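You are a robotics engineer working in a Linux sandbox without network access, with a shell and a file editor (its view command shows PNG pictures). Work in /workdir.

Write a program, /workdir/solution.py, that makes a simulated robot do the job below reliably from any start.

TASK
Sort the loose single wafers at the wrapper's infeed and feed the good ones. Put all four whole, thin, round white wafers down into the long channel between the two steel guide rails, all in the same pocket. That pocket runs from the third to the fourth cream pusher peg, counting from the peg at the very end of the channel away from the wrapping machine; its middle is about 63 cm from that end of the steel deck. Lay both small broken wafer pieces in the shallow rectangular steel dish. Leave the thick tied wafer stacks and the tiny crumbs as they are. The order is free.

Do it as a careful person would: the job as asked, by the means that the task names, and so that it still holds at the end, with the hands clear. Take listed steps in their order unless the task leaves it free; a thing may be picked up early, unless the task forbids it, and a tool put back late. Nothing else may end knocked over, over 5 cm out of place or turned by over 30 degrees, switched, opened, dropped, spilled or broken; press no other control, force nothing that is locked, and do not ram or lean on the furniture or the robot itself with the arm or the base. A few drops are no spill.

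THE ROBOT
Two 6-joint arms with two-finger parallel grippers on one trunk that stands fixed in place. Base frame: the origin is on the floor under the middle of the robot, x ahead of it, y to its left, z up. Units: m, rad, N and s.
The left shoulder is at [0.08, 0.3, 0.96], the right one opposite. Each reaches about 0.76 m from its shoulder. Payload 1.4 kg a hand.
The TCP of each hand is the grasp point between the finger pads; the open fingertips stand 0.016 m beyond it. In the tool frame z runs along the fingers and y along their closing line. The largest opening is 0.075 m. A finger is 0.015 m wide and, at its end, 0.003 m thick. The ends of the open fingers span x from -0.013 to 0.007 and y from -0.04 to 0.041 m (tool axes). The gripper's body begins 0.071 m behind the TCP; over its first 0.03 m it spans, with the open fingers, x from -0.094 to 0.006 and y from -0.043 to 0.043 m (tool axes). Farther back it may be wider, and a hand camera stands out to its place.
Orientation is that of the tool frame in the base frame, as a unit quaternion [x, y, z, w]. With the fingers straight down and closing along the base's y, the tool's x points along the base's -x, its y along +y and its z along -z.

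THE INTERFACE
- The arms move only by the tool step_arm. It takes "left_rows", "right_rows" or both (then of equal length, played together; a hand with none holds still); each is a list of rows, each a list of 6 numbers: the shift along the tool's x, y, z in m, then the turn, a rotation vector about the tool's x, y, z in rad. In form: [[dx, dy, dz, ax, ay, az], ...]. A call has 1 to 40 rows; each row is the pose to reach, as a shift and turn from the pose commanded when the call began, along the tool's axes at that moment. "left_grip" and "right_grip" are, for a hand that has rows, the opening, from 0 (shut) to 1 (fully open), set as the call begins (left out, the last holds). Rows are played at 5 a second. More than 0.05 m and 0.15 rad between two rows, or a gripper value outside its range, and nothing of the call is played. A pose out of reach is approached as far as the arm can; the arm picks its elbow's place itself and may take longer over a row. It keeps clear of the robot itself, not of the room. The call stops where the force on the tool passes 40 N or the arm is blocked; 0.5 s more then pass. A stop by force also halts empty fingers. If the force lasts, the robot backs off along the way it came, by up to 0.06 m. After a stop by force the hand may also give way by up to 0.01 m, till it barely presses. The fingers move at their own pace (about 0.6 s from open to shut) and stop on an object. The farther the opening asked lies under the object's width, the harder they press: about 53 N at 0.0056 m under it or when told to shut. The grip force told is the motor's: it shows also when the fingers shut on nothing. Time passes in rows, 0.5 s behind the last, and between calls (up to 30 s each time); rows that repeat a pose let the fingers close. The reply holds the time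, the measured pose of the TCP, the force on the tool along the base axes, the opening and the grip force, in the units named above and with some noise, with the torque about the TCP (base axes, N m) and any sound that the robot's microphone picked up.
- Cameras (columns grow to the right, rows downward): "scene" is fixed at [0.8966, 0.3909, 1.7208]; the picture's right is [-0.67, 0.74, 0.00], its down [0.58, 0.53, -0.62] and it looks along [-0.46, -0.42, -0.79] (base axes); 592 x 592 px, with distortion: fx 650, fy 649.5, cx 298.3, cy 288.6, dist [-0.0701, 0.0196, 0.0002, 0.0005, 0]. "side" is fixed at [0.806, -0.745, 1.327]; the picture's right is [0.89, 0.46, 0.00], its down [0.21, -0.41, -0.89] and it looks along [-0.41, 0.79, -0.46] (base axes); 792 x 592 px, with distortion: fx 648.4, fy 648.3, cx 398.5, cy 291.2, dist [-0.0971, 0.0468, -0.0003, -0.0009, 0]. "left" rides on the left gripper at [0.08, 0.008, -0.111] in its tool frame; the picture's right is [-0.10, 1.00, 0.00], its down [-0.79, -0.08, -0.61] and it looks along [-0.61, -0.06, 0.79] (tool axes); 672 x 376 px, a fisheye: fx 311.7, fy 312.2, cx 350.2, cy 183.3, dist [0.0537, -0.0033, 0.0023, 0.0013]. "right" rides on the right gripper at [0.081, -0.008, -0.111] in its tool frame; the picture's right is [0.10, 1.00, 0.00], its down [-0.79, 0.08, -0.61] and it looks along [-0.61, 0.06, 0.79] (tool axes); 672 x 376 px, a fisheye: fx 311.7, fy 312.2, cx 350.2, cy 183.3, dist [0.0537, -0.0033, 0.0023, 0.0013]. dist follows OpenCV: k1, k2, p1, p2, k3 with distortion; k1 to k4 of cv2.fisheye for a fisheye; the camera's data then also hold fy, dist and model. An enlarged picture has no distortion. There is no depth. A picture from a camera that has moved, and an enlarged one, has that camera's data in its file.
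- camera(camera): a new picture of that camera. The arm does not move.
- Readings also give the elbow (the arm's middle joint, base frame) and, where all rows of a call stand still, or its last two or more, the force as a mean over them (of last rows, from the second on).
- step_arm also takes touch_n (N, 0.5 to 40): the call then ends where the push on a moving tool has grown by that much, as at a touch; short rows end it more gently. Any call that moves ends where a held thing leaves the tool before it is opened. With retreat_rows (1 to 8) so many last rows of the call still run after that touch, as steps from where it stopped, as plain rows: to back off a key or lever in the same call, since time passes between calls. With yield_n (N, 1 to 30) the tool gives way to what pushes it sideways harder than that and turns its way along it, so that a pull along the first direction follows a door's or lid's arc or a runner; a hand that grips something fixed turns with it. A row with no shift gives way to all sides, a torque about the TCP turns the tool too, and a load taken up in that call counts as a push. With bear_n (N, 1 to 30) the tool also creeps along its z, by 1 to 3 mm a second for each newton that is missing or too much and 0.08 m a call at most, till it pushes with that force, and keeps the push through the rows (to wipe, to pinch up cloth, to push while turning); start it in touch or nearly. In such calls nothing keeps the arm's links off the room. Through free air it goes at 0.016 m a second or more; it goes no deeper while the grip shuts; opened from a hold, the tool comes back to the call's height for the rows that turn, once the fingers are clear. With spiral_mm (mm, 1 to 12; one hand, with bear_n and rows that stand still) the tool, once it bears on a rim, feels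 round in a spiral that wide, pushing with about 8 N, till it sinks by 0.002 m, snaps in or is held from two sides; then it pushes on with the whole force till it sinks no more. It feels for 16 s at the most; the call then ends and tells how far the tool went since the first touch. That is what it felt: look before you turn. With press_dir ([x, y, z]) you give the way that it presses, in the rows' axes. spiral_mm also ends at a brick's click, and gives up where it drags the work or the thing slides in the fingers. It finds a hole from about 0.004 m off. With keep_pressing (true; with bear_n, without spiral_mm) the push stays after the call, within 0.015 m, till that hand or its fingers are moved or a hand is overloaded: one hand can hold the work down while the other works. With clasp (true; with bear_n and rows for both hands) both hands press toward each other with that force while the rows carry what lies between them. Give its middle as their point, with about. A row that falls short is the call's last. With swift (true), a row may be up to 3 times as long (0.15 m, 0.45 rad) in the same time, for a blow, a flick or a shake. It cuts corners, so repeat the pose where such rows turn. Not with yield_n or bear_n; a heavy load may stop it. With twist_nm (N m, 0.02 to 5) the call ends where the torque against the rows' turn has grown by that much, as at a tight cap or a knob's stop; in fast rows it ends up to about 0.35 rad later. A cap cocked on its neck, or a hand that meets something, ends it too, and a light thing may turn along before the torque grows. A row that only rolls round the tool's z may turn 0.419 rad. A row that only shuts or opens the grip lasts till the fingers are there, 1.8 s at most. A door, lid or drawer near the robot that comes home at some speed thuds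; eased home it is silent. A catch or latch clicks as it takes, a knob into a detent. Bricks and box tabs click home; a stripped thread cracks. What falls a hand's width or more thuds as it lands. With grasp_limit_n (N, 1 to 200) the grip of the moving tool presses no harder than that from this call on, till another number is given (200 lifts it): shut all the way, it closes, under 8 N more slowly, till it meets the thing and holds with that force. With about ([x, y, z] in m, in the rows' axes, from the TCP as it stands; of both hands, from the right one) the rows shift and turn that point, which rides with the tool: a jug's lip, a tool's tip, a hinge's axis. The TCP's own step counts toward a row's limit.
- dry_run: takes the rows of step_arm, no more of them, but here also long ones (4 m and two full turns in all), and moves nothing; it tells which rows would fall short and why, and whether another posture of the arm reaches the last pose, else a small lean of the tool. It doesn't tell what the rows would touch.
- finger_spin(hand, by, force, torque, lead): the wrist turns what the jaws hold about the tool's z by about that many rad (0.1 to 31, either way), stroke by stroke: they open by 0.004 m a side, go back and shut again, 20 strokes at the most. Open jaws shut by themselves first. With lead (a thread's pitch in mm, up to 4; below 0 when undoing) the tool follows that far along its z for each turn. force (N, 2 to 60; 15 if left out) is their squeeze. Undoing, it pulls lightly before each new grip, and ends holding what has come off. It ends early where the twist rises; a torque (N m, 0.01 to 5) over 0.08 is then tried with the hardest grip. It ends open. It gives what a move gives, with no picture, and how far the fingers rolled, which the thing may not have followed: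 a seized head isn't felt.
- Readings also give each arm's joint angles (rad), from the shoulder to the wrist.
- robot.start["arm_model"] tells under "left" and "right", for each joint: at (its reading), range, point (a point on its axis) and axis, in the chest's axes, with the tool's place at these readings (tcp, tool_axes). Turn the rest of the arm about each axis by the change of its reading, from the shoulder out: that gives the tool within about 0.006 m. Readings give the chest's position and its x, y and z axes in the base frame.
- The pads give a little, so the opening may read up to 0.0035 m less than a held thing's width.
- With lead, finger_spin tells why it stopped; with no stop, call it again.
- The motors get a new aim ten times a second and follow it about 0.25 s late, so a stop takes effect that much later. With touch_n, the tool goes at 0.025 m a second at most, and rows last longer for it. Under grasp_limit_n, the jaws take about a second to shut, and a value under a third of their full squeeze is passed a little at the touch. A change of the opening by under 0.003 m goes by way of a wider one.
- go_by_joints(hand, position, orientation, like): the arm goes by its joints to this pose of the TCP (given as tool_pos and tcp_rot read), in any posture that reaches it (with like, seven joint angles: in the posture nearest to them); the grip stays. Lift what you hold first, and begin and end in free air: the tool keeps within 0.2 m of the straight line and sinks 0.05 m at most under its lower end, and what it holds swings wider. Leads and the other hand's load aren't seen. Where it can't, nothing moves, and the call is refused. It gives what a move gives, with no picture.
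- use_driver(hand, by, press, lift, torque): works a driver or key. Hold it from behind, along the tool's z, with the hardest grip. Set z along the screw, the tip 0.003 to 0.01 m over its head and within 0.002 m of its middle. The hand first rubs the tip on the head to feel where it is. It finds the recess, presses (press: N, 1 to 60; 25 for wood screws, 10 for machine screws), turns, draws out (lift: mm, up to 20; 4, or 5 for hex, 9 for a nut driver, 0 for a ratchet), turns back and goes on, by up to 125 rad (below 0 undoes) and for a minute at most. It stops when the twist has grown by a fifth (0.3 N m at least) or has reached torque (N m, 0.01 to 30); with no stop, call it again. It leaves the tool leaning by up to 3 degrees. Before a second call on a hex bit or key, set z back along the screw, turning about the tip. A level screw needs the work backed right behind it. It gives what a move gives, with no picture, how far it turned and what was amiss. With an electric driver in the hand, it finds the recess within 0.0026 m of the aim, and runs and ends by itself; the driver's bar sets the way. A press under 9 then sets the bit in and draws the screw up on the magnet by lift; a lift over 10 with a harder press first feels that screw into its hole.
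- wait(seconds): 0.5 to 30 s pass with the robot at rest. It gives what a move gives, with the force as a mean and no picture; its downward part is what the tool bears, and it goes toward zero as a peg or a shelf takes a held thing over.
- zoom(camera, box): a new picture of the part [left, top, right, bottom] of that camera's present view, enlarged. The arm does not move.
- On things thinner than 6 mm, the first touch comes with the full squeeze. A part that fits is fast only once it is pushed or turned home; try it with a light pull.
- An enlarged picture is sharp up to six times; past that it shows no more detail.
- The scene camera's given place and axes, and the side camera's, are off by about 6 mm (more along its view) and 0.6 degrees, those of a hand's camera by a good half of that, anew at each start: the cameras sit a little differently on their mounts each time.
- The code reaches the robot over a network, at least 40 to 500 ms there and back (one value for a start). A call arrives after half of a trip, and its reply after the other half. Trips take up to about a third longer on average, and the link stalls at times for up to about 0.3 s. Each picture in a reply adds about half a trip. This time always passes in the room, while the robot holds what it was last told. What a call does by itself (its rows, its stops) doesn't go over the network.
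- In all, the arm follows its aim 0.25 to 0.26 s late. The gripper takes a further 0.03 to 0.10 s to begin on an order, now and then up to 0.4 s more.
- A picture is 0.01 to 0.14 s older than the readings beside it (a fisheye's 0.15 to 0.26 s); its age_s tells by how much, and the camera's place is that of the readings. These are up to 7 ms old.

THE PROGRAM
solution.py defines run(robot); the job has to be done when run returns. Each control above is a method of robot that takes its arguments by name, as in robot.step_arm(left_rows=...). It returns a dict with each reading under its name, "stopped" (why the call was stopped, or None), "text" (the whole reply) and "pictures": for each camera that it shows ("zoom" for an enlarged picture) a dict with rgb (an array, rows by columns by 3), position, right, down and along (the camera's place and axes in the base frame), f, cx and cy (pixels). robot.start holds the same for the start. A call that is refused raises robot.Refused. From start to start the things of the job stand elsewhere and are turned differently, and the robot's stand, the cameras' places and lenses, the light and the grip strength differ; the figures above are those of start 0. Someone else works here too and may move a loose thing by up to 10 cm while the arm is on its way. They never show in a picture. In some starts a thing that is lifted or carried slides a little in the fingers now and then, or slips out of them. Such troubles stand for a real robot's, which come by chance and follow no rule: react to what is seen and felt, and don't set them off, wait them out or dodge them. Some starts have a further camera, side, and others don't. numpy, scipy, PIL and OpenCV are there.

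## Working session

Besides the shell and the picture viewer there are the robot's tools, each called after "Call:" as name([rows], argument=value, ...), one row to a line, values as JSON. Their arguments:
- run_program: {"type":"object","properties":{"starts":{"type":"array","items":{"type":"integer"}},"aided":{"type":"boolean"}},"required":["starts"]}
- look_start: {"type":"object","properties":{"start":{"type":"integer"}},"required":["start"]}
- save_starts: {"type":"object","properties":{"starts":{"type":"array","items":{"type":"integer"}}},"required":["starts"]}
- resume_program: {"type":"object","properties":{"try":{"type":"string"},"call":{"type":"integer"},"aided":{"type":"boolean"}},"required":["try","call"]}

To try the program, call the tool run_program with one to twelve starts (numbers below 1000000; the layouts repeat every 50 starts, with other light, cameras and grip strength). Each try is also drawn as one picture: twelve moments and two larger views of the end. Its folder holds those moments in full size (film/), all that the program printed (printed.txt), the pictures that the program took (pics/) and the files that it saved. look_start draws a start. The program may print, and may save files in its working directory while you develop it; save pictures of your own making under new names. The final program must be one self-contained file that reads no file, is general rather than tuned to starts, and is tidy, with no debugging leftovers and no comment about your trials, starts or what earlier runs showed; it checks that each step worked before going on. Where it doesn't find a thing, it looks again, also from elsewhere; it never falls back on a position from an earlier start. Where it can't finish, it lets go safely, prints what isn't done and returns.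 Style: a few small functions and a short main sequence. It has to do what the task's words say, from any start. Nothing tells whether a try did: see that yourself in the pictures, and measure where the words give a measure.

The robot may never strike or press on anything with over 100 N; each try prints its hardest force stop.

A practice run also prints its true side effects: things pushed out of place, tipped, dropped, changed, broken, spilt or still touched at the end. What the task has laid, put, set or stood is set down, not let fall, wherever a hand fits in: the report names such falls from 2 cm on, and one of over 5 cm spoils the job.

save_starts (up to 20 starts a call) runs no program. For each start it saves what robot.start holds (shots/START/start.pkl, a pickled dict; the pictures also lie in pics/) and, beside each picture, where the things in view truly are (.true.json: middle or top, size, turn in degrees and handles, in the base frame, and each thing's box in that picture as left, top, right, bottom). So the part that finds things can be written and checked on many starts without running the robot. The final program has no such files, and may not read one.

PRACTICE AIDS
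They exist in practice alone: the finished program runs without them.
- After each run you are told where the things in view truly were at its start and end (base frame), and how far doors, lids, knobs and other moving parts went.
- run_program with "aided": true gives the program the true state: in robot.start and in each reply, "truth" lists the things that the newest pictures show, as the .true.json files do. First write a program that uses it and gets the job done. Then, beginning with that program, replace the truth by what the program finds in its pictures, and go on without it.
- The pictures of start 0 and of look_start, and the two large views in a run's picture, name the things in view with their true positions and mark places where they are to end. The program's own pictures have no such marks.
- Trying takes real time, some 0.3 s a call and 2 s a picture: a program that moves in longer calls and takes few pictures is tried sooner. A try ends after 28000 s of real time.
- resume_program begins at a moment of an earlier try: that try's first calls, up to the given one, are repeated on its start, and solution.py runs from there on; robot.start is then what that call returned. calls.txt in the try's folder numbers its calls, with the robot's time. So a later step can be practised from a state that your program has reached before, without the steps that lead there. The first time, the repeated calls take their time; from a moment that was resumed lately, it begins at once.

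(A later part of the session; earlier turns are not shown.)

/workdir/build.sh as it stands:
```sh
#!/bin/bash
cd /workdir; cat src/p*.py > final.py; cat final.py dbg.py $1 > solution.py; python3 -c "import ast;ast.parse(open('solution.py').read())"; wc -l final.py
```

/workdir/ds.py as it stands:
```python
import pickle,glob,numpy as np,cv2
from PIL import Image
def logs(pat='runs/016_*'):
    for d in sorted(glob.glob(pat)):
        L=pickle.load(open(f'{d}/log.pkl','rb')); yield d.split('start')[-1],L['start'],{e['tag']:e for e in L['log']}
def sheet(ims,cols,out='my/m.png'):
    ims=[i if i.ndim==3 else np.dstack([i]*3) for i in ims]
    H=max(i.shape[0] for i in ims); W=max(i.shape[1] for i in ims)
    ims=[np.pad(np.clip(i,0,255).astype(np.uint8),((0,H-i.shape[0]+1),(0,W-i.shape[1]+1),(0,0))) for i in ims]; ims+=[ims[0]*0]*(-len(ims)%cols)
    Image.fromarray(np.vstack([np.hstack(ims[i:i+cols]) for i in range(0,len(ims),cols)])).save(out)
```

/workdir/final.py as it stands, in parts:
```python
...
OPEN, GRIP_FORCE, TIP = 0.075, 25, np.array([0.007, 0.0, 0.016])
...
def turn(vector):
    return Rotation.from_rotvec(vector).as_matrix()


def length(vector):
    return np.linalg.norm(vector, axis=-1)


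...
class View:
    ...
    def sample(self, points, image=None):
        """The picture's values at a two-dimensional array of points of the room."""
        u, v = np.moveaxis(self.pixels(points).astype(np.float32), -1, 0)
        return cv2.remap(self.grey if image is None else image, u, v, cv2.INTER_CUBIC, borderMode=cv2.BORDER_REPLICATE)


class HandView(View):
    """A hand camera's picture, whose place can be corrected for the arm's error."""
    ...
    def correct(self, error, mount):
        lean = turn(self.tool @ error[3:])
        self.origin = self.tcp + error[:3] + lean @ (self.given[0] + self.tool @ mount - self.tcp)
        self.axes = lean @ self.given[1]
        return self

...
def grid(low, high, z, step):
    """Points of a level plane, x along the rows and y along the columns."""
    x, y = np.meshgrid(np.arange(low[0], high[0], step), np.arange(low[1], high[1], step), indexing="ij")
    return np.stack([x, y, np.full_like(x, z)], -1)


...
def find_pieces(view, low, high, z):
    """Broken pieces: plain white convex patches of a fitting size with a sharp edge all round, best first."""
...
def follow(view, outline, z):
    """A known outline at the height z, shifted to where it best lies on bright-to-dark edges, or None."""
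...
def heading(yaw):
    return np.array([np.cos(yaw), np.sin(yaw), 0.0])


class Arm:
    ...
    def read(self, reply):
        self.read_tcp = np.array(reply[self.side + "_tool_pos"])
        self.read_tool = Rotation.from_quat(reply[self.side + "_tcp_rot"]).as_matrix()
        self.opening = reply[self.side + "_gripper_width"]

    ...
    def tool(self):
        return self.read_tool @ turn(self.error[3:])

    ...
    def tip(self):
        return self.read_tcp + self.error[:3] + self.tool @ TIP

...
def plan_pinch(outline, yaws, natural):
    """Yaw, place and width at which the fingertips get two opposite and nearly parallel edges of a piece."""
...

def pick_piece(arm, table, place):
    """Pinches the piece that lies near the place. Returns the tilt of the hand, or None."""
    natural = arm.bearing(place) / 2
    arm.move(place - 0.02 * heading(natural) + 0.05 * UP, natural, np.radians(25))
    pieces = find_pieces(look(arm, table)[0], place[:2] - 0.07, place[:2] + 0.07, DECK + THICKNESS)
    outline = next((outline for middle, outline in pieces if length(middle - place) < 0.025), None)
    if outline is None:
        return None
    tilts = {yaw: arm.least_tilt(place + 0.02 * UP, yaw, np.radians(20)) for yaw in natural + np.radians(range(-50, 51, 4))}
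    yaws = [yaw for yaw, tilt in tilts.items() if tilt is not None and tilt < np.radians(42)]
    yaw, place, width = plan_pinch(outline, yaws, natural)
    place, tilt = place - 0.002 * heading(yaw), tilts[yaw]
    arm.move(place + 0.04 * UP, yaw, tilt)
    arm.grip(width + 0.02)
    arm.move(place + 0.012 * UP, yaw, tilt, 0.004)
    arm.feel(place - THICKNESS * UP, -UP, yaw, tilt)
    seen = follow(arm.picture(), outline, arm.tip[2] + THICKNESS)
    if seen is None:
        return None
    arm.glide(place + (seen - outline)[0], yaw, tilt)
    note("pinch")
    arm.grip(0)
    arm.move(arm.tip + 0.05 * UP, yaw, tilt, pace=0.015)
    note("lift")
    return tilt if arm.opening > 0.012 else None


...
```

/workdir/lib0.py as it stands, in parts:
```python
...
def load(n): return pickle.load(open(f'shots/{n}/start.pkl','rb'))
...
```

Call:
run_program(starts=[1,0], aided=true)

```text
start 1: the program ran to its end; ended at 431 s after 331 calls; force stops 0; side effects: none; picture: runs/019_start1/film.png
truly, at the start (base frame, m): broken wafer middle [0.453, 0.044, 0.882], turned 90.0 degrees; wafer dish top [0.44, 0.307, 0.883], turned 80.0 degrees; broken wafer middle [0.473, 0.106, 0.882], turned 29.0 degrees; single sago wafer middle [0.474, -0.028, 0.882], turned 168.0 degrees; tail feed pocket top [0.65, -0.073, 0.88], turned 90.0 degrees; single sago wafer middle [0.455, -0.13, 0.882], turned 90.0 degrees; single sago wafer middle [0.455, -0.22, 0.882], turned 90.0 degrees; single sago wafer middle [0.45, -0.323, 0.882], turned -134.0 degrees; steel wafer dish middle [0.44, 0.307, 0.892], turned 80.0 degrees; medium tied wafer stack middle [0.45, 0.6, 0.917], turned 90.0 degrees; fanned tied wafer stack middle [0.65, 0.304, 0.916], turned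 90.0 degrees; chain pusher middle [0.65, 0.25, 0.882], slid to -0.0 (shut -0.104, open 0.004); chain carrier middle [0.646, -0.277, 0.794], slid to 0.0 (shut -0.363, open 1.749); chain pusher middle [0.65, -0.395, 0.882], slid to -0.0 (shut -0.104, open 0.004); chain carrier middle [0.646, 0.25, 0.794], slid to 0.0 (shut -0.89, open 1.223); chain pusher middle [0.65, -0.277, 0.782], slid to -0.0 (shut -0.004, open 0.104)
truly, at the end (base frame, m): broken wafer middle [0.432, 0.274, 0.886], turned 91.0 degrees; wafer dish top [0.441, 0.304, 0.883], turned 81.0 degrees; broken wafer middle [0.452, 0.347, 0.886], turned 35.0 degrees; single sago wafer middle [0.652, -0.124, 0.891], turned 149.0 degrees; tail feed pocket top [0.65, -0.073, 0.88], turned 90.0 degrees; single sago wafer middle [0.651, -0.124, 0.882], turned 80.0 degrees; single sago wafer middle [0.647, -0.123, 0.887], turned 83.0 degrees; single sago wafer middle [0.648, -0.124, 0.896], turned -135.0 degrees; steel wafer dish middle [0.441, 0.304, 0.892], turned 81.0 degrees; medium tied wafer stack middle [0.45, 0.6, 0.917], turned 90.0 degrees; fanned tied wafer stack middle [0.65, 0.304, 0.916], turned 90.0 degrees; chain pusher middle [0.65, 0.25, 0.882], slid to -0.0 (shut -0.104, open 0.004); chain pusher middle [0.65, -0.395, 0.882], slid to -0.0 (shut -0.104, open 0.004); chain pusher middle [0.65, -0.18, 0.882], slid to -0.0 (shut -0.104, open 0.004); chain pusher middle [0.65, 0.465, 0.882], slid to -0.0 (shut -0.104, open 0.004); long tied wafer stack middle [0.65, 0.517, 0.916], turned 90.0 degrees
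truly, parts that move: chain pusher slides from -104 (shut) to 4 (open) mm: -0 at the start, -0 to -0 on the way, -0 at the end; chain carrier slides from -363 (shut) to 1749 (open) mm: 0 at the start, 0 to 0 on the way, 0 at the end; chain carrier slides from -890 (shut) to 1223 (open) mm: 0 at the start, 0 to 0 on the way, 0 at the end; chain pusher slides from -4 (shut) to 104 (open) mm: -0 at the start, -0 to -0 on the way, -0 at the end; chain carrier slides from -1008 (shut) to 1104 (open) mm: 0 at the start, 0 to 0 on the way, 0 at the end; chain carrier slides from -793 (shut) to 1320 (open) mm: 0 at the start, 0 to 0 on the way, 0 at the end; chain carrier slides from -675 (shut) to 1438 (open) mm: 0 at the start, 0 to 0 on the way, 0 at the end; chain carrier slides from -578 (shut) to 1534 (open) mm: 0 at the start, 0 to 0 on the way, 0 at the end

start 0: the program ran to its end; ended at 417 s after 284 calls; force stops 0; side effects: none; picture: runs/019_start0/film.png
truly, at the start (base frame, m): broken wafer middle [0.553, 0.063, 0.882], turned 90.0 degrees; wafer dish top [0.555, 0.299, 0.883], turned 90.0 degrees; broken wafer middle [0.567, 0.147, 0.882], turned -131.0 degrees; single sago wafer middle [0.555, -0.021, 0.882], turned 90.0 degrees; tail feed pocket top [0.75, -0.073, 0.88], turned 90.0 degrees; single sago wafer middle [0.555, -0.111, 0.882], turned 90.0 degrees; single sago wafer middle [0.555, -0.201, 0.882], turned 90.0 degrees; single sago wafer middle [0.557, -0.31, 0.882], turned 130.0 degrees; steel wafer dish middle [0.555, 0.299, 0.892], turned 90.0 degrees; medium tied wafer stack middle [0.55, 0.6, 0.917], turned 90.0 degrees; fanned tied wafer stack middle [0.75, 0.304, 0.916], turned 90.0 degrees; chain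 pusher middle [0.75, 0.25, 0.882], slid to -0.0 (shut -0.104, open 0.004); chain carrier middle [0.746, -0.277, 0.794], slid to 0.0 (shut -0.363, open 1.749); chain pusher middle [0.75, -0.395, 0.882], slid to -0.0 (shut -0.104, open 0.004); chain carrier middle [0.746, 0.25, 0.794], slid to 0.0 (shut -0.89, open 1.223); chain carrier middle [0.745, 0.368, 0.794], slid to 0.0 (shut -1.008, open 1.104)
truly, at the end (base frame, m): broken wafer middle [0.589, 0.098, 0.882], turned -30.0 degrees; wafer dish top [0.556, 0.3, 0.883], turned 90.0 degrees; broken wafer middle [0.543, 0.336, 0.886], turned -127.0 degrees; single sago wafer middle [0.753, -0.114, 0.891], turned 79.0 degrees; tail feed pocket top [0.75, -0.073, 0.88], turned 90.0 degrees; single sago wafer middle [0.75, -0.117, 0.882], turned 77.0 degrees; single sago wafer middle [0.752, -0.115, 0.887], turned 90.0 degrees; single sago wafer middle [0.75, -0.115, 0.896], turned 134.0 degrees; steel wafer dish middle [0.556, 0.3, 0.892], turned 90.0 degrees; medium tied wafer stack middle [0.55, 0.6, 0.917], turned 90.0 degrees; fanned tied wafer stack middle [0.75, 0.304, 0.916], turned 90.0 degrees; chain pusher middle [0.75, 0.25, 0.882], slid to -0.0 (shut -0.104, open 0.004); chain pusher middle [0.75, -0.395, 0.882], slid to -0.0 (shut -0.104, open 0.004); chain pusher middle [0.75, -0.18, 0.882], slid to -0.0 (shut -0.104, open 0.004); chain pusher middle [0.75, 0.465, 0.882], slid to -0.0 (shut -0.104, open 0.004); long tied wafer stack middle [0.75, 0.517, 0.916], turned 90.0 degrees
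truly, parts that move: chain pusher slides from -104 (shut) to 4 (open) mm: -0 at the start, -0 to -0 on the way, -0 at the end; chain carrier slides from -363 (shut) to 1749 (open) mm: 0 at the start, 0 to 0 on the way, 0 at the end; chain carrier slides from -890 (shut) to 1223 (open) mm: 0 at the start, 0 to 0 on the way, 0 at the end; chain carrier slides from -1008 (shut) to 1104 (open) mm: 0 at the start, 0 to 0 on the way, 0 at the end; chain carrier slides from -793 (shut) to 1320 (open) mm: 0 at the start, 0 to 0 on the way, 0 at the end; chain carrier slides from -675 (shut) to 1438 (open) mm: 0 at the start, 0 to 0 on the way, 0 at the end; sliding guide rail slides from 0 (shut) to 30 (open) mm: 0 at the start, 0 to 0 on the way, 0 at the end; chain carrier slides from -578 (shut) to 1534 (open) mm: 0 at the start, 0 to 0 on the way, 0 at the end
```

```bash
cd /workdir; for s in 1 0; do grep -E "NOTE (over|down|open|grip|pinch|lift)|CHANNEL|STOP|reach" runs/019_start$s/out.txt | sed 's/NOTE //' | cut -c1-190; echo; done
```

```text
pinch b[2.3 0.3 -1.9] t0 tip [470.7 105.7 883.9] w51.3
lift b[2.4 0.8 -3.6] t1 tip [469.6 107.2 925.6] w30.7
pinch b[-5.9 -2.9 -2.7] t0 tip [458.9 46.9 884.7] w52.4
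lift b[-5.1 -0.8 -3.3] t0 tip [458.1 45.8 929.3] w31.6
CHANNEL felt 648.4 seen 664.4
grip s[3.6 -1.6 0.7] t0 tip [451.4 -128.4 881.3] w72.7
over s[0.0 -51.0 70.0] t28 tip [648.0 -123.8 953.5] w72.7
down s[1.0 -51.0 21.0] t29 tip [650.0 -122.7 903.1] w72.7
open s[1.0 -51.0 2.0] t0 tip [649.9 -122.8 903.0] w74.8
grip s[8.3 -0.2 0.2] t0 tip [448.7 -217.8 881.8] w72.2
over s[1.0 -51.0 2.0] t0 s[2.0 -51.0 73.0] t29 tip [648.7 -124.7 954.9] w72.2
down s[1.0 -51.0 2.0] t0 s[3.0 -51.0 24.0] t29 tip [649.0 -121.4 905.7] w72.2
open s[1.0 -51.0 2.0] t0 s[-2.0 -50.0 7.0] t0 tip [648.0 -123.4 903.6] w75.2
grip s[6.0 -0.6 -0.5] t0 tip [440.0 33.6 882.5] w72.7
over s[2.0 -49.0 73.0] t28 s[1.0 -51.0 2.0] t0 s[-2.0 -50.0 7.0] t0 tip [648.4 -122.3 954.8] w72.7
down s[2.0 -51.0 25.0] t23 s[1.0 -51.0 2.0] t0 s[-4.0 -50.0 7.0] t1 tip [648.2 -123.0 905.3] w72.7
open s[0.0 -51.0 11.0] t0 s[1.0 -51.0 2.0] t0 s[-4.0 -50.0 7.0] t0 tip [646.5 -123.9 903.0] w74.9
grip s[6.1 0.6 1.3] t0 tip [444.9 -325.6 881.7] w72.0
over s[0.0 -51.0 11.0] t0 s[1.0 -51.0 2.0] t0 s[-4.0 -50.0 7.0] t0 s[1.0 -50.0 72.0] t29 tip [647.9 -123.8 953.5] w72.0
down s[2.0 -51.0 11.0] t1 s[1.0 -51.0 2.0] t0 s[-3.0 -50.0 6.0] t1 s[3.0 -51.0 33.0] t30 tip [650.1 -123.3 913.1] w72.0
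open s[2.0 -51.0 11.0] t0 s[1.0 -51.0 2.0] t0 s[-3.0 -50.0 7.0] t0 s[-2.0 -51.0 16.0] t0 tip [649.6 -123.4 910.0] w74.9

pinch b[15.5 2.8 -2.9] t0 tip [551.5 144.2 884.9] w52.1
lift b[15.2 3.1 -1.5] t1 tip [551.8 143.9 941.5] w30.5
pinch b[-2.1 2.0 -1.0] t0 tip [555.1 61.0 883.0] w52.8
lift  tip [555.0 61.7 927.5] w0.0
64 l  by[0 0 30] [554.9 61.7 961.3] y-4 t31 r-1.0 w0.0 F[-3 3 1]   ['left hand out of reach, approached as far as the arm can: row 1 (row 1']
CHANNEL felt 750.9 seen 755.4
grip s[7.8 4.8 0.0] t0 tip [549.2 -114.8 882.0] w72.2
over s[4.0 -43.0 73.0] t32 tip [750.8 -119.6 953.5] w72.2
down s[5.0 -42.0 31.0] t30 tip [752.1 -118.9 912.1] w72.2
open s[1.0 -44.0 2.0] t0 tip [752.3 -118.6 912.0] w75.0
grip s[5.8 1.9 -0.6] t0 tip [549.2 -202.9 882.6] w71.9
over s[1.0 -44.0 2.0] t0 s[3.0 -43.0 71.0] t32 tip [751.4 -119.5 953.8] w71.9
down s[1.0 -44.0 2.0] t0 s[5.0 -42.0 29.0] t31 tip [753.6 -117.9 911.9] w71.9
open s[1.0 -44.0 2.0] t0 s[1.0 -42.0 7.0] t0 tip [753.7 -117.8 912.0] w75.1
grip s[6.3 5.2 -0.4] t1 tip [549.7 -25.2 883.4] w72.4
over s[4.0 -43.0 73.0] t32 s[1.0 -44.0 2.0] t0 s[1.0 -42.0 7.0] t0 tip [750.9 -119.3 954.0] w72.4
down s[7.0 -42.0 30.0] t30 s[1.0 -44.0 2.0] t0 s[1.0 -42.0 7.0] t0 tip [753.6 -117.6 911.2] w72.4
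open s[3.0 -41.0 11.0] t0 s[1.0 -44.0 2.0] t0 s[1.0 -42.0 7.0] t0 tip [753.5 -117.6 911.6] w75.1
grip s[6.9 1.1 0.7] t1 tip [551.1 -313.1 882.3] w72.6
over s[3.0 -41.0 11.0] t0 s[1.0 -44.0 2.0] t0 s[1.0 -42.0 7.0] t0 s[2.0 -41.0 75.0] t32 tip [750.8 -118.2 956.5] w72.7
down s[3.0 -41.0 11.0] t1 s[0.0 -44.0 2.0] t0 s[2.0 -42.0 7.0] t1 s[4.0 -42.0 32.0] t28 tip [752.7 -118.6 913.8] w72.5
open s[3.0 -41.0 11.0] t0 s[0.0 -44.0 2.0] t0 s[2.0 -42.0 7.0] t0 s[0.0 -42.0 16.0] t0 tip [751.3 -118.6 912.0] w75.0
```

```bash
cd /workdir; sed -n '/^4[6-9] /p;/^5[0-9] /p;/^6[0-3] /p' runs/019_start0/out.txt | cut -c1-130; cat > tpp.py <<'EOF'
from ds import *
import sys
exec(open('final.py').read())
ims=[]
for d in sys.argv[1:]:
  L=pickle.load(open('runs/'+d+'/log.pkl','rb'))
  for e in L['log']:
    if 'pick_piece' not in e['where']: continue
    v=HandView(e['pic'],e['p'],e['R']).correct(e['error'],e['mount']); tool=e['R']@turn(e['error'][3:]); tip=e['p']+e['error'][:3]+tool@TIP
    c=np.append(tip[:2],.884) if tip[2]>.9 else tip+[0,0,.004]
    if tip[2]>.9: c[0]+=.02
    g=grid(c[:2]-.05,c[:2]+.05,c[2],.0004); im=np.clip(v.sample(g,v.rgb),0,255).astype(np.uint8)
    px=lambda p:tuple(int(x) for x in ((p-c)[1::-1]+.05)/.0004)
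    if tip[2]>.9:
        F=find_pieces(v,c[:2]-.07,c[:2]+.07,.884); o=min(F,key=lambda f:length(f[0]-c))[1]
    else:
        o=follow(v,o,c[2])
        if o is None: continue
        yaw=np.arctan2(-tool[0,1],tool[1,1]); _,pl,w=plan_pinch(o,[yaw],yaw); cv2.line(im,px(pl+.03*heading(yaw+np.pi/2)),px(pl-.03*heading(yaw+np.pi/2)),(0,255,0),1); cv2.circle(im,px(tip),2,(0,0,255),-1)
    for p in o[::3]: cv2.circle(im,px(p),0,(255,0,0),-1)
    im=im[::-1,::-1].copy(); cv2.putText(im,d[-2:]+' '+e['tag'],(3,14),0,0.5,(255,255,0),1); ims.append(im)
sheet(ims,6)
EOF
python3 tpp.py 019_start0 019_start1 018_start2
```

```text
46 l move<pick_piece by[9 -270 -4] [533.7 61.5 941.5] y-13 t27 r-0.0 w74.7 F[-4 2 0]   
48 l move<pick_piece by[20 -1 -16] [556.2 60.6 924.5] y-3 t29 r0.1 w74.7 F[-5 3 -1] b[-3.2 2.4 -42.5] t0  
49 l grip<pick_piece by[0 0 0] [558.1 61.2 917.1] y-3 t29 r0.6 w52.8 F[-3 1 -2] b[-5.1 1.8 -35.1] t0  
50 l move<pick_piece by[-1 -1 -21] [556.4 60.0 905.4] y-3 t28 r0.0 w52.8 F[-3 2 0] b[-3.4 3.0 -23.4] t0  
51 l move<pick_piece by[0 0 -9] [557.6 58.7 892.9] y-3 t28 r-0.0 w52.8 F[0 -1 1] b[-4.6 4.3 -10.9] t0  
52 l feel<pick_piece by[-1 1 -3] [555.6 60.3 884.0] y-3 t27 r0.3 w52.8 F[2 -2 0] b[-2.6 2.7 -2.0] t0  
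53 l feel<pick_piece by[1 0 -3] [555.9 60.0 882.9] y-3 t28 r-0.0 w52.8 F[5 -4 2] b[-2.9 3.0 -0.9] t0  
54 l feel<pick_piece by[1 0 -3] [556.0 59.9 882.7] y-3 t28 r-0.0 w52.8 F[1 -2 2] b[-3.0 3.1 -0.7] t0  
56 l glide<pick_piece by[0 0 2] [556.6 60.6 883.7] y-3 t27 r-0.0 w52.8 F[-8 2 -2] b[-3.6 2.4 -1.7] t0  
57 l glide<pick_piece by[-2 0 1] [556.3 60.8 883.0] y-3 t28 r-0.0 w52.8 F[6 -4 3] b[-3.3 2.2 -1.0] t0  
58 l glide<pick_piece by[0 0 2] [556.5 60.8 883.1] y-3 t28 r-0.0 w52.8 F[-2 1 0] b[-3.5 2.2 -1.1] t0  
59 l glide<pick_piece by[0 0 1] [555.3 61.6 883.4] y-3 t27 r-0.0 w52.8 F[-3 1 -2] b[-2.3 1.4 -1.4] t0  
60 l glide<pick_piece by[-1 -1 -2] [555.2 61.4 883.4] y-3 t27 r-0.0 w52.8 F[1 0 2] b[-2.2 1.6 -1.4] t0  
61 l glide<pick_piece by[-1 0 -2] [555.1 61.0 883.0] y-3 t28 r-0.2 w52.8 F[6 -4 3] b[-2.1 2.0 -1.0] t0  
62 l grip<pick_piece by[0 0 0] [554.8 61.6 882.5] y-3 t28 r-0.1 w0.0 F[0 1 -1] b[34.2 36.4 -0.5] t0  
63 l move<pick_piece by[-1 0 50] [555.0 61.7 927.5] y-3 t29 r-0.4 w0.0 F[-3 2 -2]   Traceback (most recent call last):
  File "/workdir/tpp.py", line 17, in <module>
    o=follow(v,o,c[2])
               ^
NameError: name 'o' is not defined
```

View /workdir/my/m.png

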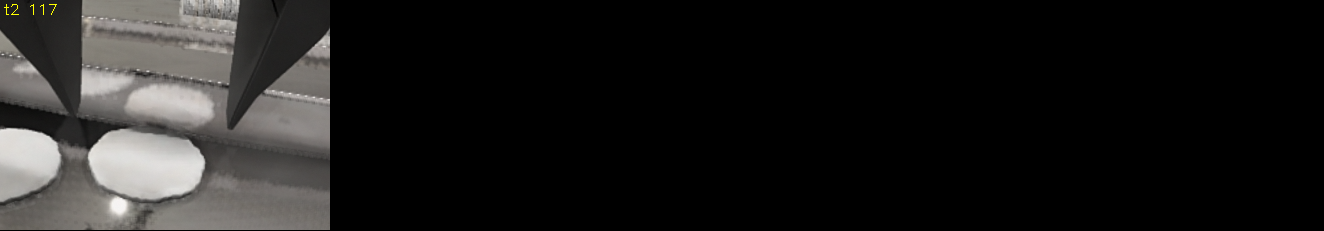

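```bash
cd /workdir; sed -i "s/if 'pick_piece' not in e\['where'\]: continue/if not('pick_piece' in e['where'] or 'look' in e['where'] and e['cam']=='left' and e['p'][2]<.97 and 'pick_piece' in L['log'][min(i+1,len(L['log'])-1)]['where']): continue/; s/for e in L\['log'\]:/for i,e in enumerate(L['log']):/" tpp.py; python3 tpp.py 019_start0 019_start1 018_start2
```

```text
(no output)
```

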